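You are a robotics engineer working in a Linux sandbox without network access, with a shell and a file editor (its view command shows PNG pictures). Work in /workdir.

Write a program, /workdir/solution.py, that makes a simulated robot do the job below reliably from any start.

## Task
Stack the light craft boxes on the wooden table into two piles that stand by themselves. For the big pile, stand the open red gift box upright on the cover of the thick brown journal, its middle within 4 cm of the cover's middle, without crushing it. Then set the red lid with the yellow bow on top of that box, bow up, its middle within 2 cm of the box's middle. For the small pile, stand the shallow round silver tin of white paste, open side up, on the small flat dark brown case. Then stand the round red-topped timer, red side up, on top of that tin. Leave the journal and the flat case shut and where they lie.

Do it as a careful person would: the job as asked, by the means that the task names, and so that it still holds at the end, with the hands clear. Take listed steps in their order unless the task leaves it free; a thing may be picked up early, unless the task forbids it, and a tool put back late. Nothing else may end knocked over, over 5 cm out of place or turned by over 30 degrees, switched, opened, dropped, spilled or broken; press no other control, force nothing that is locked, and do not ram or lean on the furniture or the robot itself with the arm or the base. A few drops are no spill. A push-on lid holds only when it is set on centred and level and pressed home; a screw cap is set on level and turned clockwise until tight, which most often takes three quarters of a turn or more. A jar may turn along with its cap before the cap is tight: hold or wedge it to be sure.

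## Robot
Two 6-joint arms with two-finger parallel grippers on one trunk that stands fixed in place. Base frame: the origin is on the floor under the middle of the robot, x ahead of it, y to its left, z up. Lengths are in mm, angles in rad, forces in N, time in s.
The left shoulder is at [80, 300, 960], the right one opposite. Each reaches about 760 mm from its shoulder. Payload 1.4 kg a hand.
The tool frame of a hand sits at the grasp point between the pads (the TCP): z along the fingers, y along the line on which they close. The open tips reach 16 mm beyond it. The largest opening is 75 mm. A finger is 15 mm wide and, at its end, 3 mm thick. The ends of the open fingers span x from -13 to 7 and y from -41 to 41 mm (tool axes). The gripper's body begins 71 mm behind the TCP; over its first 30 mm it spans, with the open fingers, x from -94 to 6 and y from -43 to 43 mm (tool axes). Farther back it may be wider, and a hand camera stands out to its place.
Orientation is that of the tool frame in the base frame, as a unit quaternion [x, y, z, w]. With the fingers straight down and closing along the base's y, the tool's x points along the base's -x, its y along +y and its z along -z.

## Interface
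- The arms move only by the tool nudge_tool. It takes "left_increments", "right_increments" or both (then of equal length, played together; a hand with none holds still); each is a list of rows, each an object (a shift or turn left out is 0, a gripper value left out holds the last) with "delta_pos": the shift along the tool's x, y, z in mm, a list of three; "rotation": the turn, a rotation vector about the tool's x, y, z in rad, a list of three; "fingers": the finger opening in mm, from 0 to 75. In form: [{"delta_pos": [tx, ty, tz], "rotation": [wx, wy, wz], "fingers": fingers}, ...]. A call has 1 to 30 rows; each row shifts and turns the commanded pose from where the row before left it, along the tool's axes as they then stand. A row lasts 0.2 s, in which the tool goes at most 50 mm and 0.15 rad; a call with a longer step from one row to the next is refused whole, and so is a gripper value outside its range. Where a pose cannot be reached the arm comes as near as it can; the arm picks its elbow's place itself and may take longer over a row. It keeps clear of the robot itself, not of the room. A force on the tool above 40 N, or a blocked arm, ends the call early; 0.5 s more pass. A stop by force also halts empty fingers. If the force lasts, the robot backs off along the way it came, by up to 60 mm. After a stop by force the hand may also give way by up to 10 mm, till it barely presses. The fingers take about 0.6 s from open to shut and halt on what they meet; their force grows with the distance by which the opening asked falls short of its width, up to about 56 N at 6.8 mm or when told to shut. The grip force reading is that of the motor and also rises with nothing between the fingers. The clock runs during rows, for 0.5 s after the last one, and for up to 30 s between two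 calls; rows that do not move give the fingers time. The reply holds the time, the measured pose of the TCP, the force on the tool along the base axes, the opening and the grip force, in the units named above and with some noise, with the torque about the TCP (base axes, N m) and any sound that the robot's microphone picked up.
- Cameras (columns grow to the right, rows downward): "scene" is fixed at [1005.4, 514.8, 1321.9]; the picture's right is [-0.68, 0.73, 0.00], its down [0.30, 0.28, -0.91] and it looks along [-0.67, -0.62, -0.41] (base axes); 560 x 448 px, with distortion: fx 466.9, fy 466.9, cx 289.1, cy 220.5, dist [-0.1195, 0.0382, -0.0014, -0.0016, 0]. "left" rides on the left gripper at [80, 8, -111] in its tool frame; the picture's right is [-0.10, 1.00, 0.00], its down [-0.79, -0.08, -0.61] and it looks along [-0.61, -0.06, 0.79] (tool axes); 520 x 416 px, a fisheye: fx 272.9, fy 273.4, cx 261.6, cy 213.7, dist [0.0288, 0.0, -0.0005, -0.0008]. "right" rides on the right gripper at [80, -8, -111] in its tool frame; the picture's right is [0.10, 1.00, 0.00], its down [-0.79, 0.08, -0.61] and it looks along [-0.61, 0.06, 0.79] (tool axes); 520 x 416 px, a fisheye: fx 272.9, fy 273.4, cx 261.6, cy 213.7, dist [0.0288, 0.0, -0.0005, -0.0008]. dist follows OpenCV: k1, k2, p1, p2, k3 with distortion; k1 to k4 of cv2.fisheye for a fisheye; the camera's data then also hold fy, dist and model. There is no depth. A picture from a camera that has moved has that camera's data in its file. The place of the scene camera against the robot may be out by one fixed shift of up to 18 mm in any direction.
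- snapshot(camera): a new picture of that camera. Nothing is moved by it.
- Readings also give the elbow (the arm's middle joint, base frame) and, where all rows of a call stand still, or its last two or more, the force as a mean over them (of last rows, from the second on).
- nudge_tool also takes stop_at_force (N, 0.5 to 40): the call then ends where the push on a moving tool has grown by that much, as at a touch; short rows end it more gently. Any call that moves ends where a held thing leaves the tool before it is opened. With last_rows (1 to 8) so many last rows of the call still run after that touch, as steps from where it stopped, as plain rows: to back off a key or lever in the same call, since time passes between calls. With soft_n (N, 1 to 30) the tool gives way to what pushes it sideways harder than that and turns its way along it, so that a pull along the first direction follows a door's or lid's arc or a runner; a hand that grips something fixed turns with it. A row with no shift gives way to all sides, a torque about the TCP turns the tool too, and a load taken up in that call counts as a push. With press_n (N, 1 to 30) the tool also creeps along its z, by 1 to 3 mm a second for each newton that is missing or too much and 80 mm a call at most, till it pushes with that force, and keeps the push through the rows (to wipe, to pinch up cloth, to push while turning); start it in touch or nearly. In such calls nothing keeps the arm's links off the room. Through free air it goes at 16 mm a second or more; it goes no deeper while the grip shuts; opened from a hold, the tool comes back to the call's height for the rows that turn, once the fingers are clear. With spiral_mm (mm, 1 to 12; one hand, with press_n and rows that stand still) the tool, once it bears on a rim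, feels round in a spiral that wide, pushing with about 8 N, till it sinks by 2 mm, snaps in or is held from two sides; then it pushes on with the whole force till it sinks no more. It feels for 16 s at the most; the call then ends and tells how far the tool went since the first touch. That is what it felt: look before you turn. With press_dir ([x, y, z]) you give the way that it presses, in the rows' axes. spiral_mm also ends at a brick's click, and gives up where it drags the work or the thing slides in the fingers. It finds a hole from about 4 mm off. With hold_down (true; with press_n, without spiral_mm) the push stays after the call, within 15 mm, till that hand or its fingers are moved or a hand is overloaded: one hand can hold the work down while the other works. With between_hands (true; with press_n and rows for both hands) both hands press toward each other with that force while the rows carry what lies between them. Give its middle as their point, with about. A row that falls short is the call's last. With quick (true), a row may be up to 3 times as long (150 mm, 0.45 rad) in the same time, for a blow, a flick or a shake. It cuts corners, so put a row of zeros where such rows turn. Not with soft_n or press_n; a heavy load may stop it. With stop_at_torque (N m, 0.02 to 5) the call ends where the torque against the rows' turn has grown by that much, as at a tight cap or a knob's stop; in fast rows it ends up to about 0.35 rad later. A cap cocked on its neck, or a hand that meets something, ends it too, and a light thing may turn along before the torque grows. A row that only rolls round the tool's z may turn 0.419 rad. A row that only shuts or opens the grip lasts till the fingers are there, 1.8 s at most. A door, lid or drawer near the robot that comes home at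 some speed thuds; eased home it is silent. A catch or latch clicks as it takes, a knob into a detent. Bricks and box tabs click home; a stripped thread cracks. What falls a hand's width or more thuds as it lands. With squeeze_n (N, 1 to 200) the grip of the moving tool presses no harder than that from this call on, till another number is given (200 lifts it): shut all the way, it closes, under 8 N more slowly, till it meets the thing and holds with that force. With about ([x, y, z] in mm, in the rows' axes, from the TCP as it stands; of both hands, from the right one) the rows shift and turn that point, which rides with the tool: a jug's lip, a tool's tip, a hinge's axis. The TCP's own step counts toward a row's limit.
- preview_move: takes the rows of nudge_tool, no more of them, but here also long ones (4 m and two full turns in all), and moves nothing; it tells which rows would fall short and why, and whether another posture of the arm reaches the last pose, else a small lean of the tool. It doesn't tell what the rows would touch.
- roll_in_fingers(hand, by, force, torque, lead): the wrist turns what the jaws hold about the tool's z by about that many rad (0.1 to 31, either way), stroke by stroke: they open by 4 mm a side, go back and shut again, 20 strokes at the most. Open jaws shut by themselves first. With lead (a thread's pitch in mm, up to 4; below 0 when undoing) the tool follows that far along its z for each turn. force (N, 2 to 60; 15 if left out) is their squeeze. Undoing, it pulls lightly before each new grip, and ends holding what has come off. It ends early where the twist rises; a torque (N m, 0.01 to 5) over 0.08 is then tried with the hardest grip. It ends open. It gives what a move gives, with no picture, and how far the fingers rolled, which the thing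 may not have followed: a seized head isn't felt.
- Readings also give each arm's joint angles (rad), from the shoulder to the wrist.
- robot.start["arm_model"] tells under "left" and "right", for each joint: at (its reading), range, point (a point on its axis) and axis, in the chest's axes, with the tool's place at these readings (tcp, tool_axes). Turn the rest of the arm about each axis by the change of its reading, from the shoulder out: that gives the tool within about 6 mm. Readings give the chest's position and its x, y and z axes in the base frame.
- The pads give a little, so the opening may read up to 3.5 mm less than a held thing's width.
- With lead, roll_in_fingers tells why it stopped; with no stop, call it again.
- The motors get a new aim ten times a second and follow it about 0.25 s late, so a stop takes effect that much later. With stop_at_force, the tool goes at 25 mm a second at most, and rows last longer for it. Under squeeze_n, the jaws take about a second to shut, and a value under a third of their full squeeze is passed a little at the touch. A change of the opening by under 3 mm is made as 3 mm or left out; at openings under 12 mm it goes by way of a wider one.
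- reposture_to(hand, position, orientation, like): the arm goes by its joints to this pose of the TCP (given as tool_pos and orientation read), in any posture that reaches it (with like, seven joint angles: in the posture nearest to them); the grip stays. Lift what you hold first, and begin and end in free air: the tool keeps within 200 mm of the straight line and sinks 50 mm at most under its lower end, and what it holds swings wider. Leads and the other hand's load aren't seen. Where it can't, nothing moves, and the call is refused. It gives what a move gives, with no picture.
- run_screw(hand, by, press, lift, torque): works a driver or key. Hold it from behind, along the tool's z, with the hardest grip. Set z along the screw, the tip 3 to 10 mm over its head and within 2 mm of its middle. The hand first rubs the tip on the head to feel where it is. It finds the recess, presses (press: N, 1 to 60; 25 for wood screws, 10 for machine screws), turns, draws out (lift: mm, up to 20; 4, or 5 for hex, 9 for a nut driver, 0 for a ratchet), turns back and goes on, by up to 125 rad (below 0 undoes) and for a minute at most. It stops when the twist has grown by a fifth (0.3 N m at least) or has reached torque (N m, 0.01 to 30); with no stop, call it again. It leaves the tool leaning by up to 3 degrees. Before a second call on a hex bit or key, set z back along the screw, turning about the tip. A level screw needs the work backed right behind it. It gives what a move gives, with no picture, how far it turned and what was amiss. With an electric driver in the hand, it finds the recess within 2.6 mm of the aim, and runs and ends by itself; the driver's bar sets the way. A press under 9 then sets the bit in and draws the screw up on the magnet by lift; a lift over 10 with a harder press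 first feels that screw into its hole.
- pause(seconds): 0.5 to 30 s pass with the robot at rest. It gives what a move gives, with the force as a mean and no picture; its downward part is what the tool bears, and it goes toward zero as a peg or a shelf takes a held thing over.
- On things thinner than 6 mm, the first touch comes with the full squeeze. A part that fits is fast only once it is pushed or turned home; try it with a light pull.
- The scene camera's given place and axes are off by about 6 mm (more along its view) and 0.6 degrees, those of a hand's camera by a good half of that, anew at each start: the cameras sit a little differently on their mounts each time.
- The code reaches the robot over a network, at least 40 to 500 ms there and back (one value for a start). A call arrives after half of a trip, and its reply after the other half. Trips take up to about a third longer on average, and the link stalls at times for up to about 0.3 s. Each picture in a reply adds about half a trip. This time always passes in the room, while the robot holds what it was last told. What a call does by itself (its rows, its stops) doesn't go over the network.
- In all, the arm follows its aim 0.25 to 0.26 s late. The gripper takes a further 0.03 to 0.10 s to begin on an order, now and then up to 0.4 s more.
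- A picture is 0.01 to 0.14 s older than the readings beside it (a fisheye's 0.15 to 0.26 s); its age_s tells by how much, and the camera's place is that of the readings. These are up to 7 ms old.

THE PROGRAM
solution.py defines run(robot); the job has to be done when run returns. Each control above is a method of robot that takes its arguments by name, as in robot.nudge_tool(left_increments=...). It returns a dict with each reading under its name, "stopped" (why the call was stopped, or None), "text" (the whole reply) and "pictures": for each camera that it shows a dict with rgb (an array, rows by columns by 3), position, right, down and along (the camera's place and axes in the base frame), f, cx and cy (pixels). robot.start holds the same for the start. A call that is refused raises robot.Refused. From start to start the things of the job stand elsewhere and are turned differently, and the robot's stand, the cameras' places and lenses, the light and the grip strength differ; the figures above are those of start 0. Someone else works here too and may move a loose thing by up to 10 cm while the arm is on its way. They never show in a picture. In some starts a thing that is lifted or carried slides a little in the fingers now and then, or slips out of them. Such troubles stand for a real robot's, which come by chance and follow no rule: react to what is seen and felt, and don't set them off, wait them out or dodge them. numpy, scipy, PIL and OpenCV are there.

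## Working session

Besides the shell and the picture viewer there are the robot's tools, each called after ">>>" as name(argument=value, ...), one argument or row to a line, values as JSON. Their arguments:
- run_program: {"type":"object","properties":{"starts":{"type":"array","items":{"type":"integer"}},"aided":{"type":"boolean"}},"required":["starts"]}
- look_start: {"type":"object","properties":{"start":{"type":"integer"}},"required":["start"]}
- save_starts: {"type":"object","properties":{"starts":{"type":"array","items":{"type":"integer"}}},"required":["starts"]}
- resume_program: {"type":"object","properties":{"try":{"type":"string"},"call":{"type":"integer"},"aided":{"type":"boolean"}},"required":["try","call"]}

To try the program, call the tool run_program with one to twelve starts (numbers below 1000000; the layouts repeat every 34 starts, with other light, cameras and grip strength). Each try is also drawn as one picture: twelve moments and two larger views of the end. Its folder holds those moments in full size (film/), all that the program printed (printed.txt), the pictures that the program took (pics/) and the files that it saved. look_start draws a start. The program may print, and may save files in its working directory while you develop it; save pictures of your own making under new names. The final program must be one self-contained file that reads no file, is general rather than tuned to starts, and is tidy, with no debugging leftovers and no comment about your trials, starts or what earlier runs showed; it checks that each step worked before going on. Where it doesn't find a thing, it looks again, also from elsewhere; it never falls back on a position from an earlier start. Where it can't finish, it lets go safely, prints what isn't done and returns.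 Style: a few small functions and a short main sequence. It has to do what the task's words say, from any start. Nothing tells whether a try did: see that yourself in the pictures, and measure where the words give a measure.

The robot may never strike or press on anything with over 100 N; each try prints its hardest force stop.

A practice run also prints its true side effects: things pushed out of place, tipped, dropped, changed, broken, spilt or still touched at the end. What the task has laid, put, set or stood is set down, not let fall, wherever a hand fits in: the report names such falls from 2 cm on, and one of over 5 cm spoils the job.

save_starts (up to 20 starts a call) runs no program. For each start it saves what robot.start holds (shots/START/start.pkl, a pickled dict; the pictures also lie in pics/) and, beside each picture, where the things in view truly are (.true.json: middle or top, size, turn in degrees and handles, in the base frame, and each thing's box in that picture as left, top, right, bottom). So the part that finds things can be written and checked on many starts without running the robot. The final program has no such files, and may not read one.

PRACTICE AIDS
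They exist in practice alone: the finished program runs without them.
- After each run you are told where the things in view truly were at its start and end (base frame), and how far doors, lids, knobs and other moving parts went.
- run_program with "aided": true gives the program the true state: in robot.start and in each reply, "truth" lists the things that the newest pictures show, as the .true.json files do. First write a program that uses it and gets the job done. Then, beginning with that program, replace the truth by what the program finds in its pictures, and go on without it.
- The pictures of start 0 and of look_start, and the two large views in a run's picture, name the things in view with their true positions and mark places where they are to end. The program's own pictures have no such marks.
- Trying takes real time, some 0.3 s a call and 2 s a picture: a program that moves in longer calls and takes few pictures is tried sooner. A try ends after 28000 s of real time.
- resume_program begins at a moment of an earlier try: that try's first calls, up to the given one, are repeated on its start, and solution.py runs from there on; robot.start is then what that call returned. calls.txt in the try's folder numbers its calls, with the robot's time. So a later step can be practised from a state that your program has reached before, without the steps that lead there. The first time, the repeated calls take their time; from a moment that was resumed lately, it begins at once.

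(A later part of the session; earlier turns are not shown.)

View /workdir/dev/m.png

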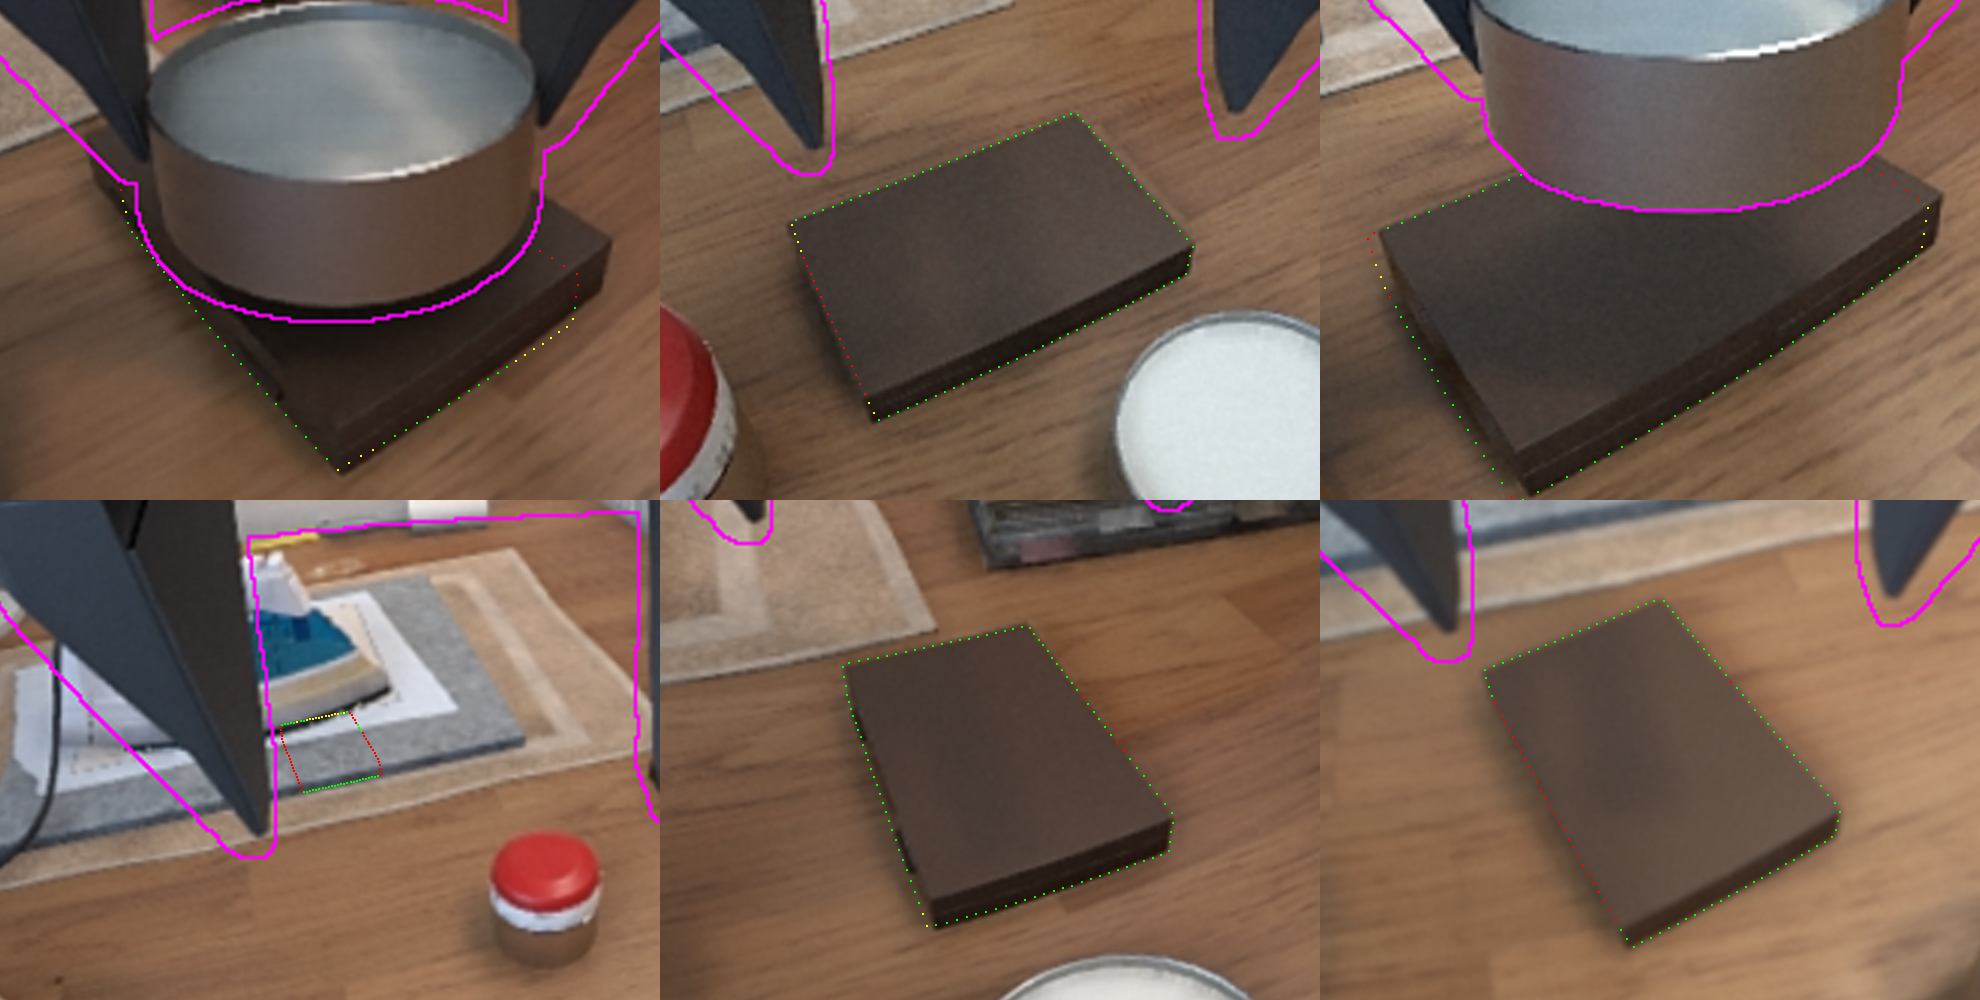

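```bash
cd /workdir; cat dev/core.py | sed -n 1,470p
```

```text
"""Stack the craft boxes into two piles.

The right hand builds the big pile and the left hand the small one. Each finds the things by
fitting their outlines to its own camera's pictures, which also shows how far its joint
readings are off.

Lengths are in mm; headings, tilts and symmetries are in degrees, other angles in rad.
Poses are 4 x 4 matrices in the base frame. A thing's origin is the middle of its foot.
"""
from collections import namedtuple
from itertools import product

import cv2
import numpy as np
from numpy.linalg import inv, norm
from scipy.linalg import block_diag
from scipy.spatial.transform import Rotation

TABLE = 800.0
UP = np.array([0.0, 0.0, 1.0])


class Trouble(Exception):
    """A step did not work."""


# ---------------------------------------------------------------- geometry

def pose(shift=(0, 0, 0), turn=(0, 0, 0)):
    result = np.eye(4)
    result[:3, :3] = Rotation.from_rotvec(turn).as_matrix()
    result[:3, 3] = shift
    return result


def level_pose(point, heading):
    return pose(point, UP * np.radians(heading))


def tool_pose(point, heading, tilt):
    """Fingers that lean from straight down by `tilt` toward `heading` and close level."""
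    return level_pose(point, heading) @ pose(turn=(0, np.radians(180 - tilt), 0))


def apply(frame, points):
    return points @ frame[:3, :3].T + frame[:3, 3]


def raised(frame, height):
    return pose(UP * height) @ frame


def turn_between(a, b):
    return Rotation.from_matrix(a[:3, :3].T @ b[:3, :3]).as_rotvec()


def blend(a, b, share):
    result = a @ pose(turn=turn_between(a, b) * share)
    result[:3, 3] += (b[:3, 3] - a[:3, 3]) * share
    return result


def heading_of(frame):
    return np.degrees(np.arctan2(frame[1, 0], frame[0, 0]))


def wrap(angle, period=360):
    return (angle + period / 2) % period - period / 2


def apart(a, b):
    return norm((a - b)[:2, 3])


# ---------------------------------------------------------------- the arm's links

UPPER_ARM, FOREARM, CROOK = 264.0, 252.3, 0.2405
LOWEST = np.array([-2.5, -1.5, 0.0, -1.49, -1.49, -1.98])
HIGHEST = np.array([2.5, 2.0, 2.97, 1.49, 1.49, 1.98])


def arm_base(side):
    return np.array([60.0, 300.0 * side, 960.0])


def joints(tool, side):
    """The six joint angles for a tool pose, and by how much the arm could stretch further."""
    x, y, z = tool[:3, :3].T
    wrist = tool[:3, 3] - 166.1 * z - 44.1 * x - arm_base(side)
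    swing = np.arctan2(wrist[1], wrist[0])
    out, left = pose(turn=UP * swing)[:3, :2].T
    pitch = np.arctan2(z @ out, z[2]) % (2 * np.pi)
    r, h = wrist @ out - 20 - 74.1 * np.sin(pitch), wrist[2] - 74.1 * np.cos(pitch)
    bend = np.arccos(np.clip((r * r + h * h - UPPER_ARM ** 2 - FOREARM ** 2) / (2 * UPPER_ARM * FOREARM), -1, 1))
    shoulder = np.arctan2(r, h) - np.arctan2(FOREARM * np.sin(bend), UPPER_ARM + FOREARM * np.cos(bend))
    hinge = np.cos(pitch) * out - np.sin(pitch) * UP
    angles = [swing, shoulder, bend + CROOK, pitch - shoulder - bend - CROOK,
              np.arcsin(z @ left), np.arctan2(-y @ hinge, x @ hinge)]
    return np.array(angles), UPPER_ARM + FOREARM - np.hypot(r, h)


def forward(angles, side):
    swing, shoulder, elbow, wrist, yaw, roll = angles
    return (pose(arm_base(side), UP * swing) @ pose((20, 0, 0), (0, shoulder, 0))
            @ pose(UP * UPPER_ARM, (0, elbow - CROOK, 0)) @ pose(UP * FOREARM, (0, wrist + CROOK, 0))
            @ pose(UP * 74.1, (-yaw, 0, 0)) @ pose(turn=UP * roll) @ pose((44.1, 0, 166.1)))


def corrected(tool, error, side):
    """The pose that errors of the six joints and a sag make of `tool`."""
    angles = joints(tool, side)[0]
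    return raised(forward(angles + error[:6], side) @ inv(forward(angles, side)) @ tool, error[6])


# ---------------------------------------------------------------- shapes

# `size` and `corner` give a thing's bounds, `top` the height at which the next one rests on it and
# `period` its symmetry (0: round). edges(eye) lists (points, directions, cue) of the lines along
# which a colour cue steps; `patches` are the (points, cue) by which it is searched for.
Shape = namedtuple("Shape", "name size corner top period edges patches")


def oblong(length, width, z, corner=0.0, centre=(0, 0)):
    arcs = np.linspace(0, np.pi / 2, 2 + int(corner / 3)) if corner else [0]
    return np.array([(centre[0] + sx * (length / 2 - corner + corner * np.cos(a)),
                      centre[1] + sy * (width / 2 - corner + corner * np.sin(a)), z)
                     for sx in (1, -1) for sy in (1, -1) for a in arcs])


def block(length, width, height, corner=0.0):
    return np.vstack([oblong(length, width, z, corner) for z in (0, height)])


def ring(diameter, z):
    return oblong(diameter, diameter, z, diameter / 2)


def outline(points, eye, step=3.0):
    """Points along the outline of a convex set as seen from `eye`, and its clockwise direction."""
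    ahead = points.mean(0) - eye
    across = np.cross(ahead, (0.3, 0.5, 0.1))
    axes = np.array([across, np.cross(ahead, across), ahead])
    seen = (points - eye) @ (axes / norm(axes, axis=1)[:, None]).T
    flat = seen[:, :2] / np.maximum(seen[:, 2:], 1)
    hull = cv2.convexHull(flat.astype(np.float32), returnPoints=False)[:, 0]
    corners, sights = points[hull], seen[hull] / norm(seen[hull], axis=1)[:, None]
    sides = np.roll(corners, -1, 0) - corners
    lengths = norm(np.roll(sights, -1, 0) - sights, axis=1) * norm(ahead) + 1e-9
    ends = np.cumsum(lengths)
    way = np.arange(step / 2, ends[-1], step)
    k = np.searchsorted(ends, way)
    share = 1 - (ends[k] - way) / lengths[k]
    return corners[k] + sides[k] * share[:, None], sides[k] / norm(sides[k], axis=1)[:, None]


def edge(points, eye, cue, keep=None):
    """The outline of a convex set, or that part of it for which keep(x, y, z) holds."""
    points, along = outline(points, eye)
    kept = keep(*points.T) if keep else slice(None)
    return points[kept], along[kept], cue


BOX_BODY, BOX_MOUTH = block(130, 130, 97), oblong(126.5, 126.5, 97)
LID_BODY = np.vstack([oblong(s, s, z, c) for s, z, c in [(139, 0, 5), (139, 25.7, 5), (136, 29.3, 3.5), (129, 30.8, 0)]])
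RIBBON = oblong(18.8, 139, 30.4)
LABEL, SPINE = oblong(80.5, 55.5, 37, centre=(12, 25)), oblong(26, 200, 37, centre=(-60.8, 0))
CASE_BODY = block(109.5, 71.5, 15.5)
TIN_RIM, TIMER_BAND = ring(71.8, 24), ring(62, 35.7)
TIMER_CAP = np.vstack([ring(61, 50.2), ring(61, 51.6), ring(56.6, 57), ring(46, 59.3)])


def box_edges(eye):
    """Seen from low down, the grey inside stands against the grey room, so only the near rim counts."""
    walls = edge(BOX_BODY, eye, "red", lambda x, y, z: ((z < 96) | (eye[2] < 101)) & (np.minimum(abs(x), abs(y)) > 12))
    if eye[2] < 101:
        return [walls]

    def near_rim(x, y, z):
        return np.where(abs(x) > abs(y), eye[0] * np.sign(x), eye[1] * np.sign(y)) > 70

    return [walls, edge(BOX_MOUTH, eye, "pale", near_rim if eye[2] - 97 < 0.45 * norm(eye[:2]) else None)]


def lid_edges(eye, lowest=-1):
    body = edge(LID_BODY, eye, "red", lambda x, y, z: (abs(x) > 12) & (z > lowest))
    if eye[2] - 30 < 0.2 * norm(eye):
        return [body]
    return [body, edge(RIBBON, eye, "not red", lambda x, y, z: abs(abs(y) - 44) < 20)]


def journal_edges(eye):
    return [edge(LABEL, eye, "light"), edge(SPINE, eye, "white")]


def case_edges(eye):
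    return [edge(CASE_BODY, eye, "dark")]


def near_side(eye):
    return lambda x, y, z: x * eye[0] + y * eye[1] > 0


def tin_edges(eye):
    """The rim hides the paste's near edge. Its far edge lies lower, and in shadow under the hand."""
    paste = np.where(near_side(eye)(*TIN_RIM.T)[:, None], TIN_RIM, TIN_RIM * (0.967, 0.967, 0.83))
    return [edge(paste, eye, "white", near_side(eye) if norm(eye) < 160 else None)]


def timer_edges(eye):
    """Seen from low down, the cap's top mirrors the room."""
    cap = edge(TIMER_CAP, eye, "red", (lambda x, y, z: z < 57) if eye[2] - 60 < 0.25 * norm(eye) else None)
    return [cap, edge(TIMER_BAND, eye, "white", near_side(eye))]


BOX = Shape("box", (130, 130, 97), 0, 71, 90, box_edges, [(BOX_MOUTH, "not red"), (BOX_MOUTH, "pale")])
LID = Shape("lid", (139, 139, 31), 5, 31, 180, lid_edges, [(LID_BODY, "red"), (RIBBON, "not red")])
JOURNAL = Shape("journal", (150, 200, 37), 0, 37, 360, journal_edges, [(LABEL, "light"), (SPINE, "white")])
CASE = Shape("case", (110, 72, 15), 0, 15, 180, case_edges, [(CASE_BODY, "dark")])
TIN = Shape("tin", (72, 72, 24), 36, 21, 0, tin_edges, [(ring(70, 22), "white"), (ring(70, 22), "pale")])
TIMER = Shape("timer", (62, 62, 60), 31, 60, 0, timer_edges, [(ring(62, 54), "red")])
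SHAPES = [LID, BOX, TIMER, TIN, CASE, JOURNAL]
LID_ON_BOX = LID._replace(edges=lambda eye: lid_edges(eye, lowest=1))  # its lower edge is red on red

# One finger, from its gripping face outward: its hull, and the straight edges that its camera sees.
FINGER = np.array([(9, 0, 17), (9, 3, 17), (-5, 0, 17), (-15, 0, 4), (9, 21, -48),
                   (9, 21, -62), (9, 0, -62), (-58, 0, -62), (-58, 21, -62)], float)
FINGER_EDGES = np.array([[(-45.4, 0, -43.0), (-18.3, 0, -1.6)], [(8.6, 1.7, 11.1), (8.6, 5.0, -7.4)],
                         [(8.9, 6.9, -16.5), (9.0, 18.2, -43.9)]])
PALM = np.array(list(product((-94, 9), (-55, 55), (-56, -125))), float)
# Points on the open fingers, the palm and the camera, which have to clear the things.
HAND_POINTS = np.vstack([np.linspace((x, 41 * s, 16), (x_back, 60 * s, -56), 7)
                         for s in (1, -1) for x, x_back in [(8, 8), (-6, -55)]]
                        + [PALM, list(product((65, 95), (-26, 0, 26), (-108, -135)))])


def distance_to(shape, place, points):
    """How near the points come to a thing."""
    half = np.array(shape.size) / 2
    beyond = abs(apply(inv(place), points) - UP * half[2]) - half
    beside = norm(np.maximum(beyond[:, :2] + shape.corner, 0), axis=1) - shape.corner
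    return np.hypot(np.maximum(beside, 0), np.maximum(beyond[:, 2], 0)).min()


# ---------------------------------------------------------------- pictures

class Picture:
    """A fisheye picture with its colour cues and a mask of what is hidden."""

    def __init__(self, data):
        self.data = data
        self.colour = cv2.GaussianBlur(data["rgb"].astype(np.float32), (0, 0), 0.7)
        r, g, b = np.moveaxis(self.colour + 8, 2, 0)
        grey = (r + g + b) / 3
        red = (r - 2 * g + b) / grey
        self.cues = {"red": red, "not red": -red, "light": np.log(grey), "dark": -np.log(grey),
                     "white": np.log(b), "pale": np.log(b / r)}
        rows, columns = np.indices(grey.shape)
        self.hidden = (np.hypot(columns - data["cx"], rows - data["cy"]) > 1.05 * data["f"]).astype(np.uint8)

    def pixels(self, points):
        d, k = self.data, self.data["dist"]
        radius = norm(points[..., :2], axis=-1, keepdims=True) + 1e-9
        angle = np.arctan2(radius, points[..., 2:])
        bent = angle * np.polyval([k[3], k[2], k[1], k[0], 1], np.minimum(angle, 1.4) ** 2)
        return points[..., :2] / radius * bent * (d["f"], d["fy"]) + (d["cx"], d["cy"])

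    def hide(self, points, frame):
        """Mask the pixels that a convex set covers; `frame` is its pose in the camera."""
        mask = np.zeros_like(self.hidden)
        rim = self.pixels(apply(frame, outline(points, inv(frame)[:3, 3])[0]))
        cv2.fillPoly(mask, [rim.round().astype(np.int32)], 1)
        self.hidden |= cv2.dilate(mask, np.ones((7, 7), np.uint8))

    @staticmethod
    def sample(image, pixels):
        return cv2.remap(image, pixels.astype(np.float32), None, cv2.INTER_LINEAR, borderMode=cv2.BORDER_REPLICATE)

    def shows(self, pixels):
        return cv2.remap(self.hidden, pixels.astype(np.float32), None, cv2.INTER_NEAREST, borderValue=1) == 0

    def find_edges(self, frame, points, along, cue, reach):
        """Look across a line for the step in its cue: pixels, normals, found, in view."""
        centre = self.pixels(apply(frame, points))
        normal = (self.pixels(apply(frame, points + along / 2)) - centre)[:, ::-1] * (1, -1)
        normal /= norm(normal, axis=1, keepdims=True) + 1e-9
        offsets = np.arange(-reach - 2, reach + 2.1, 0.5)
        line = centre[:, None] + normal[:, None] * offsets[:, None]
        value, shown = self.sample(self.cues[cue], line), self.shows(line)
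        drop = ((value[:, :-4] - value[:, 4:]) * shown[:, 2:-2])[:, 2:-2]
        best = (drop * np.exp(-0.5 * (offsets[4:-4] / reach) ** 2)).argmax(1)
        rows = np.arange(len(best))
        colours = self.sample(self.colour, line)[rows[:, None], best[:, None] + np.arange(9)]
        change = colours[:, -1] - colours[:, 0]
        share = np.einsum("nkc,nc->nk", colours - colours[:, :1], change) / (norm(change, axis=1)[:, None] ** 2 + 1e-6)
        offset = offsets[best + 4] + np.clip(2.25 - share.sum(1) / 2, -1.5, 1.5)
        in_view = shown[:, len(offsets) // 2]
        return centre + normal * offset[:, None], normal, in_view & (drop[rows, best] > 0.1), in_view


# `match` is the share of the lines in view that lies on an edge, `seen` the share that is in view.
Fit = namedtuple("Fit", "values doubt match seen")


def fit(picture, edges, place, doubt, reaches=(14, 10, 7, 5, 3, 2, 2)):
    """Find the values, zero within the covariance `doubt`, for which the pose place(values) in
    the camera lays edges(eye) on the picture's edges. One more value takes up the blur's swelling."""
    values, prior = np.zeros(len(doubt) + 1), inv(block_diag(doubt, spread(0.5)))
    for reach in reaches:
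        frame = place(values[:-1])
        parts = [(points, *picture.find_edges(frame, points, along, cue, reach))
                 for points, along, cue in edges(inv(frame)[:3, 3]) if len(points)]
        points, pixels, normals, found, in_view = (np.concatenate(column) for column in zip(*parts))

        def misses(v):
            return np.sum((picture.pixels(apply(place(v[:-1]), points)) - pixels) * normals, axis=1) + v[-1]

        miss = misses(values)
        slope = np.array([(misses(values + step) - miss) / 1e-4 for step in np.eye(len(values)) * 1e-4]).T
        change = np.zeros(len(values))
        for _ in range(6):
            weight = found * 0.5 / (reach * (1 + (4 * (miss + slope @ change) / reach) ** 2))
            doubt = inv(slope.T * weight @ slope + prior)
            change = -doubt @ (slope.T * weight @ miss + prior @ values)
        values = values + change
    pixels_per_mm = picture.data["f"] / norm(apply(frame, points), axis=1)
    on_edge = found & (abs(misses(values)) < np.maximum(1.2, 0.9 * pixels_per_mm))
    return Fit(values[:-1], doubt[:-1, :-1], on_edge.sum() / max(in_view.sum(), 1), in_view.mean())


def spread(*deviations):
    return np.diag(np.square(deviations))


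def candidates(picture, camera, shape, level, count=10):
    """The likeliest poses of a thing that stands at height `level`, from the contrast round its patches."""
    cell, margin = 4.0, 34
    xs, ys = np.arange(140, 1020, cell), np.arange(-680, 680, cell)
    grid = np.stack([*np.meshgrid(xs, ys, indexing="ij"), np.zeros((len(xs), len(ys)))], -1)
    headings = np.arange(0, shape.period or 1, 6)
    scores = np.zeros((len(headings), len(xs) - 2 * margin, len(ys) - 2 * margin), np.float32)

    def from_above(cue, z):
        pixels = picture.pixels(apply(inv(camera), grid + UP * (level + z)))
        flat = picture.sample(cv2.GaussianBlur(picture.cues[cue], (0, 0), 1.2), pixels)
        return np.where(picture.shows(pixels), flat, np.nan)

    def shifted(flat, point):
        i, j = np.rint(point[:2] / cell).astype(int)
        return flat[margin + i:i - margin, margin + j:j - margin]

    for points, cue in shape.patches:
        inside = from_above(cue, points[:, 2].max())
        outside = np.minimum(inside, from_above(cue, points[:, 2].min()))
        rim, along = outline(points, points.mean(0) + UP * 5000, 14.0)
        outward = np.cross(UP, along) * 8
        for score, heading in zip(scores, headings):
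            turn = level_pose(0, heading)
            for inner, outer in zip(apply(turn, rim - outward), apply(turn, rim + outward)):
                step = np.clip(shifted(inside, inner) - shifted(outside, outer), -0.35, 0.35)
                score += np.where(np.isnan(step), 0, step)
    for _ in range(count):
        k, i, j = np.unravel_index(scores.argmax(), scores.shape)
        yield level_pose((xs[i + margin], ys[j + margin], level), headings[k])
        alike = abs(wrap(headings - headings[k], shape.period or 1)) < 40
        scores[alike, max(i - 8, 0):i + 9, max(j - 8, 0):j + 9] = -np.inf


# ---------------------------------------------------------------- a hand

# `slope` tells how the place's x and y would change with the arm's errors, then taken to be `error`.
Sighting = namedtuple("Sighting", "place slope error")


class Hand:
    """One arm with its camera. Its readings are corrected by what the camera sees."""

    def __init__(self, robot, name):
        self.robot, self.name, self.side = robot, name, 1 if name == "left" else -1
        self.reply = robot.start
        self.command = self.reading
        self.error, self.doubt = np.zeros(7), spread(0.001, 0.03, 0.03, 0.03, 0.03, 0.03, 4)
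        self.load, self.load_pose = None, None
        self.known = {}
        self.mount = self.find_mount(robot.start["pictures"][name])

    def find_mount(self, data):
        """The camera's pose in the tool's frame, set right by the outline of the open fingers."""
        given = np.eye(4)
        given[:3] = np.c_[data["right"], data["down"], data["along"], data["position"]]
        given = inv(self.reading) @ given
        given = pose(given[:3, 3], turn_between(np.eye(4), given))
        lines = [(np.linspace(a, b, 16), np.tile((b - a) / norm(b - a) * side, (16, 1)), "dark")
                 for side in (1, -1) for a, b in (FINGER_EDGES + (0, self.opening / 2, 0)) * (1, side, 1)]

        def place(v):
            return inv(pose(v[:3]) @ given @ pose(turn=v[3:]))

        result = fit(Picture(data), lambda eye: lines, place, spread(4, 4, 4, 0.003, 0.003, 0.003),
                     (20, 16, 12, 8, 5, 3, 2, 2))
        return inv(place(result.values)) if result.match > 0.6 else given

    @property
    def reading(self):
        return pose(self.reply[self.name + "_tool_pos"],
                    Rotation.from_quat(self.reply[self.name + "_orientation"]).as_rotvec())

    @property
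    def opening(self):
        return self.reply[self.name + "_grip_width"]

    @property
    def tool(self):
        return corrected(self.reading, self.error, self.side)

    def as_read(self, tool):
        return corrected(tool, -self.error, self.side)

    def bearing(self, place):
        x, y, _ = place[:3, 3] - arm_base(self.side)
        return np.degrees(np.arctan2(y, x))

    def reaches(self, *tools):
        for tool in tools:
            angles, slack = joints(self.as_read(tool), self.side)
            if slack < 2 or np.any(angles < LOWEST) or np.any(angles > HIGHEST):
                return False
        return True

    def send(self, rows, **options):
        for first in range(0, len(rows), 30):
            self.reply = self.robot.nudge_tool(**{self.name + "_increments": rows[first:first + 30]}, **options)
            if self.reply["stopped"] or "out of reach" in self.reply["text"]:
                self.command = self.reading
                if "left the tool" in self.reply["text"]:
                    self.load = None
                    raise Trouble(f"the {self.name} hand has lost its load")
                raise Trouble(f"the {self.name} arm stopped short: {self.reply['stopped'] or 'out of reach'}")

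    def steer(self, commands, stride):
        """Take the commanded pose along straight lines, `stride` mm a row, but not beyond the arm's stretch."""
        rows = []
        for goal in commands:
            start = self.command
            length = max(norm((goal - start)[:3, 3]), 250 * norm(turn_between(start, goal)))
            for share in np.linspace(0, 1, int(length / stride) + 2)[1:]:
                after = blend(start, goal, share)
                angles, slack = joints(after, self.side)
                after[:3, 3] += pose(turn=UP * angles[0])[:3, 0] * min(slack, 0)
                rows.append({"delta_pos": (inv(self.command) @ after)[:3, 3].tolist(),
                             "rotation": turn_between(self.command, after).tolist()})
                self.command = after
        self.send(rows)

    def move(self, *tools, stride=25.0):
        self.steer([self.as_read(tool) for tool in tools], stride)

    def glide(self, *tools):
        """Move on slowly, keeping what the command makes up for friction."""
        lead = self.command @ inv(self.reading)
        self.steer([lead @ self.as_read(tool) for tool in tools], 8)

    def home_in(self, tool, within=(1.0, 1.0, 2.0)):
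        """Make up for the joints' friction until the tool is at `tool`."""
        for _ in range(6):
            miss, turn = (tool - self.tool)[:3, 3], turn_between(self.tool, tool)
            if np.all(abs(miss) < within) and norm(turn) < 0.015:
                return
            miss[2] *= abs(miss[2]) > within[2] / 2
            self.steer([pose(miss * 0.8) @ self.command @ pose(turn=turn * 0.6)], 8)
            if norm((self.command - self.reading)[:3, 3]) > 28:
```

```bash
cd /workdir; cat dev/core.py | sed -n 470,1000p
```

```text
            if norm((self.command - self.reading)[:3, 3]) > 28:
                self.steer([self.reading], 8)
                raise Trouble(f"something is in the {self.name} hand's way")

    def lower(self, tool):
        """Sink until the load rests, which it should with the tool at `tool`; gives the height that is left."""
        still = 0
        while True:
            miss, before = (tool - self.tool)[:3, 3], self.reading[2, 3]
            if miss[2] > 5 or still >= 2 and (miss[2] > -4 or before - self.command[2, 3] > 18):
                return -miss[2]
            self.steer([pose((*miss[:2] * (0 if still else 0.4), -3.5)) @ self.command], 8)
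            still = still + 1 if before - self.reading[2, 3] < 0.8 else 0

    def grip(self, opening, squeeze=200):
        self.send([{"fingers": opening}], squeeze_n=squeeze)

    def look(self):
        self.reply = self.robot.pause(seconds=0.5)
        picture = Picture(self.robot.snapshot(camera=self.name)["pictures"][self.name])
        picture.hide(PALM, inv(self.mount))
        for side in (1, -1):
            picture.hide((FINGER + (0, self.opening / 2, 0)) * (1, side, 1), inv(self.mount))
        self.doubt = self.doubt + spread(0, 0.002, 0.002, 0.003, 0.003, 0.003, 1)
        return picture

    def match(self, picture, shape, guess, loose=False):
        """Fit a thing near `guess` along with the arm's errors; a loose fit also frees its height and lean."""
        reading, rise, lean = self.reading, 15 if loose else 0.3, 0.15 if loose else 0.002
        if shape is LID and guess[2, 3] > TABLE + 60:
            shape = LID_ON_BOX

        def thing(v):
            return pose(v[:3]) @ guess @ pose(turn=v[3:6])

        def place(v):
            return inv(corrected(reading, self.error + v[6:], self.side) @ self.mount) @ thing(v)

        doubt = block_diag(spread(20, 20, rise, lean, lean, 0.2 if shape.period else 1e-4), self.doubt)
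        result = fit(picture, shape.edges, place, doubt)
        return thing(result.values), result

    def locate(self, picture, shape, guesses, loose=False, seen=0.4):
        """Note the pose of a thing near the best of the guesses; tells whether it is there."""
        matches = [self.match(picture, shape, guess, loose) for guess in guesses]
        matches = [(place, result) for place, result in matches if result.match > 0.72 and result.seen > seen
                   and result.values[6:] @ inv(self.doubt) @ result.values[6:] < 30]
        if not matches:
            return False
        place, result = max(matches, key=lambda pair: pair[1].match * pair[1].seen ** 0.3)
        self.error, self.doubt = self.error + result.values[6:], result.doubt[6:, 6:]
        sighting = Sighting(place, result.doubt[:2, 6:] @ inv(self.doubt), self.error)
        if shape.name in self.known and not loose:
            self.reconcile(shape, sighting)
        self.known[shape.name] = sighting
        return True

    def reconcile(self, shape, sighting):
        """If a thing has not been moved, the gap between two sightings of it tells of the arm's errors."""
        earlier = self.known[shape.name]
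        gap, slope = (self.where(shape) - sighting.place)[:3, 3], sighting.slope - earlier.slope
        weight = inv(slope @ self.doubt @ slope.T + spread(3, 3))
        if earlier.slope.any() and abs(gap[2]) < 2 and gap[:2] @ weight @ gap[:2] < 10:
            gain = self.doubt @ slope.T @ weight
            self.error, self.doubt = self.error + gain @ gap[:2], self.doubt - gain @ slope @ self.doubt

    def where(self, shape):
        place, slope, error = self.known[shape.name]
        return pose((*slope @ (self.error - error), 0)) @ place

    def expect(self, shape, place):
        self.known[shape.name] = Sighting(place, np.zeros((2, 7)), self.error)

    def locate_again(self, picture, shape, loose=False, seen=0.4):
        steps = [(0, 0), (12, 0), (-12, 0), (0, 12), (0, -12), (20, 20), (20, -20), (-20, 20), (-20, -20)]
        return self.locate(picture, shape, [pose((x, y, 0)) @ self.where(shape) for x, y in steps], loose, seen)

    def search(self, picture, shape, level, loose=False):
        return self.locate(picture, shape, candidates(picture, self.tool @ self.mount, shape, level), loose)

    def check_load(self, picture):
        """Measure how the load sits in the fingers, where it may have slid or swung, and mask it in the picture."""
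        def measure(guess, doubt):
            def held(v):
                return pose(v[:3], v[3:]) @ guess

            result = fit(picture, self.load.edges, lambda v: inv(self.mount) @ held(v), doubt)
            return result.match * (result.seen > 0.1), held(result.values)

        fits = [measure(self.load_pose, spread(3, 1, 3, 0.02, 0.04, 0.02))]
        if fits[0][0] < 0.8:
            fits += [measure(pose(-self.tool[2, :3] * slide, (0, swing, 0)) @ self.load_pose, spread(5, 1, 5, 0.04, 0.1, 0.04))
                     for slide, swing in product((0, 6, 12), (0, -0.13, 0.13, -0.26, 0.26))]
        match, load_pose = max(fits, key=lambda pair: pair[0])
        if match < 0.6:
            raise Trouble(f"the {self.load.name} does not sit right in the fingers")
        self.load_pose = load_pose
        picture.hide(block(*self.load.size, self.load.corner), inv(self.mount) @ load_pose)

    def holding(self, place):
        """The tool's pose that brings the load to `place`."""
        return place @ inv(self.load_pose)


# ---------------------------------------------------------------- finding things

def overview(hand):
    return tool_pose((300, 215 * hand.side, 1100), -8 * hand.side, 25)


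def viewpoint(hand, point, distance=260, aside=0):
    """A pose from which the camera looks down at a point, past the fingertips and as steeply as it can."""
    heading = hand.bearing(pose(point)) + aside
    for further, tilt in product((0, 60, 120, 200), (15, 25, 35, 45, 55)):
        eye = point - (distance + further) * tool_pose(0, heading, tilt + 18)[:3, 2]
        tool = tool_pose(eye, heading, tilt) @ pose(-hand.mount[:3, 3])
        if hand.reaches(tool):
            return tool
    return overview(hand)


def survey(hand):
    """Note what stands on the table in sight of the overview."""
    picture = hand.look()
    for shape in SHAPES:
        hand.search(picture, shape, TABLE)


def seek(hand, shape, levels):
    """Look over the table from one viewpoint after another for a thing at one of the levels."""
    spots = [(470, 150), (450, 330), (680, 130), (450, -30)]
    for tool in [overview(hand)] + [viewpoint(hand, np.array([x, y * hand.side, TABLE]), 340) for x, y in spots]:
        hand.move(tool)
        picture = hand.look()
        if any(hand.search(picture, shape, level, loose) for loose in (False, True) for level in levels):
            return
    raise Trouble(f"the {shape.name} is not to be found")


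def find(hand, shape, levels=(TABLE,)):
    """Take a close look at a thing; if it is not where it was, seek it and look from another side."""
    for distance, aside in [(260, 0), (290, 20), (290, -20), (340, 0)]:
        if shape.name not in hand.known:
            seek(hand, shape, levels)
        guess = hand.where(shape)
        hand.move(viewpoint(hand, guess[:3, 3] + UP * shape.size[2] * 0.7, distance, aside))
        picture = hand.look()
        if not (hand.locate_again(picture, shape) or any(hand.search(picture, shape, level) for level in levels)
                or hand.locate_again(picture, shape, loose=True)):
            del hand.known[shape.name]
        elif apart(hand.where(shape), guess) < 50:
            return
    raise Trouble(f"the {shape.name} cannot be made out")


# ---------------------------------------------------------------- planning a move

def bow_hold(behind, tilt):
    """Across the bow's near loop, which is turned a little against the lid."""
    return level_pose(0, 8) @ tool_pose((-behind, 0, 49), 0, tilt)


# `holds` are poses of the tool on the thing, those that reach farthest last. `way_in` are steps
# (back, up) from there by which the open fingers come in. `closing` are openings on the way to the
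# squeeze, which spare a thin wall the full force of the first touch. `widths` bound a good hold.
Grip = namedtuple("Grip", "holds way_in closing squeeze widths lift")
GRIPS = {
    "box": Grip([tool_pose((-15, 64, 89), 0, tilt) for tilt in (50, 55, 60, 64, 68, 72)],
                [(60, 55), (0, 30), (0, 0)], (14, 2.5), 11, (1.8, 6), 115),
    "lid": Grip([bow_hold(26, 60), bow_hold(34, 63)], [(30, 55), (0, 25), (0, 0)], (29,), 15, (13, 21), 60),
    "tin": Grip([tool_pose((-4, 0, 26), 0, tilt) for tilt in (30, 38, 46)],
                [(35, 45), (35, 0)], (), 16, (66, 74), 75),
    "timer": Grip([tool_pose((-4, 0, 28), 0, tilt) for tilt in (30, 38, 46)],
                  [(35, 60), (35, 0)], (), 18, (56, 65), 75),
}


def way_in(shape, place, hold):
    return [place @ pose((-back, 0, up)) @ hold for back, up in GRIPS[shape.name].way_in]


def lid_way(box):
    """The lid comes down with its near left corner first and outside the box, slides till its
    skirt lies against the walls there, and then swings level and down."""
    steps = [(-6, 27, 1), (-8, 6, 1), (4, 6, 1), (5, -12, 0.2), (4, -26, 0)]
    return [box @ pose((slide, -slide, 97 + rise), np.radians((-7.5, -7.5, 0)) * lean) for slide, rise, lean in steps]


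def way_down(shape, base):
    """The last poses of a thing that is put on `base`, the pose of what is to bear it."""
    if shape is LID:
        return lid_way(base)
    top = {"box": JOURNAL, "tin": CASE, "timer": TIN}[shape.name].top
    return [raised(base, top + 22 if shape is BOX else top + 42), raised(base, top)]


def turned(hand, place, period):
    """The poses that look the same as `place`, those first that face away from the arm."""
    options = [place @ level_pose(0, heading) for heading in range(0, 360, period or 15)]
    return sorted(options, key=lambda option: abs(wrap(heading_of(option) - hand.bearing(place))))


def roomiest(hand, options, tools_for, ignore):
    """Of the poses whose tools the arm reaches, an early one that keeps the hand clear of other things, or None."""
    others = [shape for shape in SHAPES if shape.name in hand.known.keys() - ignore]
    best, best_score = None, -np.inf
    for rank, option in enumerate(options):
        tools = tools_for(option)
        points = np.vstack([apply(tool, HAND_POINTS) for tool in tools])
        room = min([20] + [distance_to(shape, hand.where(shape), points) for shape in others])
        if room > 3 and room - rank > best_score and hand.reaches(*tools):
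            best, best_score = option, room - rank
    return best


def plan_pick(hand, shape, hold):
    def tools_for(place):
        return way_in(shape, place, hold) + [place @ hold, raised(place @ hold, GRIPS[shape.name].lift)]

    return roomiest(hand, turned(hand, hand.where(shape), shape.period), tools_for, {shape.name})


def box_spot(hand, journal):
    """Where the box goes: as near the cover's middle as the hand can later bring the lid."""
    middle = level_pose(journal[:3, 3], hand.bearing(journal))
    for back in range(5, 31):
        spot = middle @ level_pose((-back, 0, 0), -8)
        box = raised(spot, JOURNAL.top) @ pose((6, 0, 0))
        if hand.reaches(*(lid @ GRIPS["lid"].holds[-1] for lid in lid_way(box))):
            break
    return spot


def plan_put(hand, shape, base, hold):
    place = hand.where(base)
    if shape is BOX:
        options = [box_spot(hand, place)]
    else:
        options = turned(hand, place, base.period if shape is LID else 0)
    return roomiest(hand, options, lambda spot: [step @ hold for step in way_down(shape, spot)], {shape.name, base.name})


def plan(hand, shape, base):
    """A hold that serves at both ends, and the thing's pose as it is taken; None if there is none."""
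    for hold in GRIPS[shape.name].holds:
        if plan_put(hand, shape, base, hold) is not None and (place := plan_pick(hand, shape, hold)) is not None:
            return hold, place
    return None


# ---------------------------------------------------------------- taking and putting

def pick_up(hand, shape, place, hold):
    """Come in with a look on the way and one at the end, grip gently and lift; gives where the thing stood."""
    grip = GRIPS[shape.name]
    turn = inv(hand.where(shape)) @ place
    hover = way_in(shape, place, hold)[0]
    hand.move(raised(hover, max(hand.tool[2, 3] - hover[2, 3] - 40, 0) / 2), hover)
    for last in (False, True):
        if not hand.locate_again(hand.look(), shape, seen=0.15) or apart(hand.where(shape), place) > 20:
            raise Trouble(f"the {shape.name} is no longer where it was")
        place = hand.where(shape) @ turn
        if not last:
            hand.move(*way_in(shape, place, hold)[1:], stride=12)
        hand.home_in(way_in(shape, place, hold)[-1], (1, 1, 2) if last else (2, 2, 2.5))
    if grip.way_in[-1] != (0, 0):
        hand.glide(place @ hold)
        hand.home_in(place @ hold, (1.5, 1.5, 2))
    for opening in grip.closing:
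        hand.grip(opening)
    hand.grip(0, grip.squeeze)
    hand.expect(shape, place)
    if not grip.widths[0] < hand.opening < grip.widths[1]:
        raise Trouble(f"the fingers missed the {shape.name}")
    hand.load, hand.load_pose = shape, inv(hand.tool) @ place
    hand.move(raised(hand.tool, 25), stride=8)
    return place


def set_down(hand, place):
    """Lower the load till it rests at `place`, let go and draw the fingers back."""
    hand.lower(hand.holding(place))
    hand.expect(hand.load, place)
    let_go(hand)


def let_go(hand):
    hand.load = None
    hand.grip(min(hand.opening + 40, 75))
    hand.move(raised(hand.tool @ pose(UP * -45), 25), stride=10)
    hand.grip(75)


def sight(hand, base, seen=0.4):
    """Check the load, and look past it at the thing that is to bear it; tells whether that has stayed put."""
    picture, guess = hand.look(), hand.where(base)
    hand.check_load(picture)
    if not (hand.locate_again(picture, base, seen=seen) or hand.search(picture, base, guess[2, 3])):
        raise Trouble(f"the {base.name} is no longer where it was")
    return apart(hand.where(base), guess) < 20


def aim(hand, base):
    spot = plan_put(hand, hand.load, base, inv(hand.load_pose))
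    if spot is None:
        raise Trouble(f"the hand cannot bring the {hand.load.name} to the {base.name}")
    return way_down(hand.load, spot)


def put_box(hand, journal):
    """The box hides half of the picture, so the journal is sighted from its right."""
    place = hand.where(journal)
    hand.move(level_pose(place[:3, 3], hand.bearing(place)) @ tool_pose((-230, -70, 225), -22, 48))
    sight(hand, journal)
    above, goal = aim(hand, journal)
    hand.move(hand.holding(goal @ pose((-150, 0, 75))), hand.holding(above), stride=18)
    hand.check_load(hand.look())
    hand.home_in(hand.holding(above), (2, 2, 6))
    set_down(hand, goal)


def put_lid(hand, box):
    above = aim(hand, box)[0]
    lid = hand.tool @ hand.load_pose
    risen = level_pose((*lid[:2, 3], above[2, 3] + 10), hand.bearing(lid))
    hand.move(hand.holding(risen), hand.holding(raised(above, 8)), stride=18)
    for _ in range(4):
        hand.home_in(hand.holding(above), (2, 2, 4))
        sight(hand, box, seen=0.08)
        above, outside, against, sunk, goal = aim(hand, box)
        hand.home_in(hand.holding(above), (2, 2, 5))
        hand.home_in(hand.holding(outside), (2.5, 2.5, 2.5))
        hand.home_in(hand.holding(against), (2, 2, 5))
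        hand.glide(hand.holding(sunk))
        if hand.lower(hand.holding(goal)) < 8:
            hand.expect(LID, goal)
            return let_go(hand)
        hand.move(raised(hand.tool, 30), hand.holding(raised(above, 12)), stride=8)
    raise Trouble("the lid does not go onto the box")


def put_round(hand, base):
    for _ in range(3):
        above = hand.holding(aim(hand, base)[0])
        hand.move(raised(above, max(hand.tool[2, 3] - above[2, 3], 0)), above, stride=18)
        if sight(hand, base):
            break
    goal = aim(hand, base)[-1]
    hand.move(hand.holding(raised(goal, 14)), stride=12)
    hand.check_load(hand.look())
    hand.home_in(hand.holding(raised(goal, 14)), (1, 1, 5))
    set_down(hand, goal)


def turn_lid(hand):
    """Turn the lid a quarter turn where it lies, so that its bow points away from the arm."""
    for tilt in (25, 35, 45):
        hold = bow_hold(0, tilt)
        place = plan_pick(hand, LID, hold)
        if place is None:
            continue
        turn = level_pose(0, -90 * np.sign(wrap(heading_of(place) + 8 - hand.bearing(place))))
        if hand.reaches(place @ turn @ hold, raised(place @ turn @ hold, 70)):
            place = pick_up(hand, LID, place, hold)
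            hand.move(*(hand.holding(raised(step, 45)) for step in (place, place @ turn)), stride=15)
            hand.check_load(hand.look())
            hand.move(hand.holding(raised(place @ turn, 14)), stride=12)
            hand.home_in(hand.holding(raised(place @ turn, 14)), (2, 2, 5))
            return set_down(hand, place @ turn)
    raise Trouble("the hand cannot take the lid by its bow")


def carry(hand, shape, base):
    """Take a thing and put it on its base; if that fails with the thing still in hand, put it back."""
    if (chosen := plan(hand, shape, base)) is None:
        if shape is not LID:
            raise Trouble(f"the hand cannot bring the {shape.name} to the {base.name}")
        return turn_lid(hand)
    hold, place = chosen
    place = pick_up(hand, shape, place, hold)
    lifted = raised(place @ hold, max(TABLE + GRIPS[shape.name].lift - place[2, 3], 40))
    try:
        hand.move(lifted, stride=18)
        {"box": put_box, "lid": put_lid}.get(shape.name, put_round)(hand, base)
    except Trouble:
        if hand.load and hand.opening > GRIPS[shape.name].widths[0]:
            hand.move(raised(hand.tool, 25), lifted, hand.holding(raised(place, 20)), stride=15)
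            set_down(hand, place)
        raise


# ---------------------------------------------------------------- the job

def stands_on(hand, shape, base):
    place, under = hand.where(shape), hand.where(base)
    near = {"box": 36, "lid": 12, "tin": 16, "timer": 9}[shape.name]
    return apart(place, under) < near and abs((place - under)[2, 3] - base.top) < 7 and place[2, 2] > 0.993


def stack(hand, pile):
    """Put the last thing of a pile on the one before, and try again till a look shows it there."""
    *lower, shape = pile
    for attempt in range(7):
        try:
            if not lower:
                find(hand, shape)
                return True
            base = lower[-1]
            find(hand, shape, (TABLE, hand.where(base)[2, 3] + base.top))
            if stands_on(hand, shape, base):
                return True
            uncovered = apart(hand.where(shape), hand.where(base)) > shape.size[0]
            if attempt == 6 or attempt > 0 and uncovered and not stack(hand, lower):
                return False
            carry(hand, shape, base)
        except Trouble as trouble:
            print(f"Trying again: {trouble}.")
            let_go(hand)
    return False


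def run(robot):
    right, left = Hand(robot, "right"), Hand(robot, "left")
    for hand in (right, left):
        hand.move(raised(hand.tool, max(970 - hand.tool[2, 3], 0)), overview(hand))
    for hand, pile in [(right, (JOURNAL, BOX, LID)), (left, (CASE, TIN, TIMER))]:
        survey(hand)
        for height in (1, 2, 3):
            if not stack(hand, pile[:height]):
                print("Not done: the pile of " + ", ".join(shape.name for shape in pile) + " is unfinished.")
                break
        hand.move(overview(hand))
```

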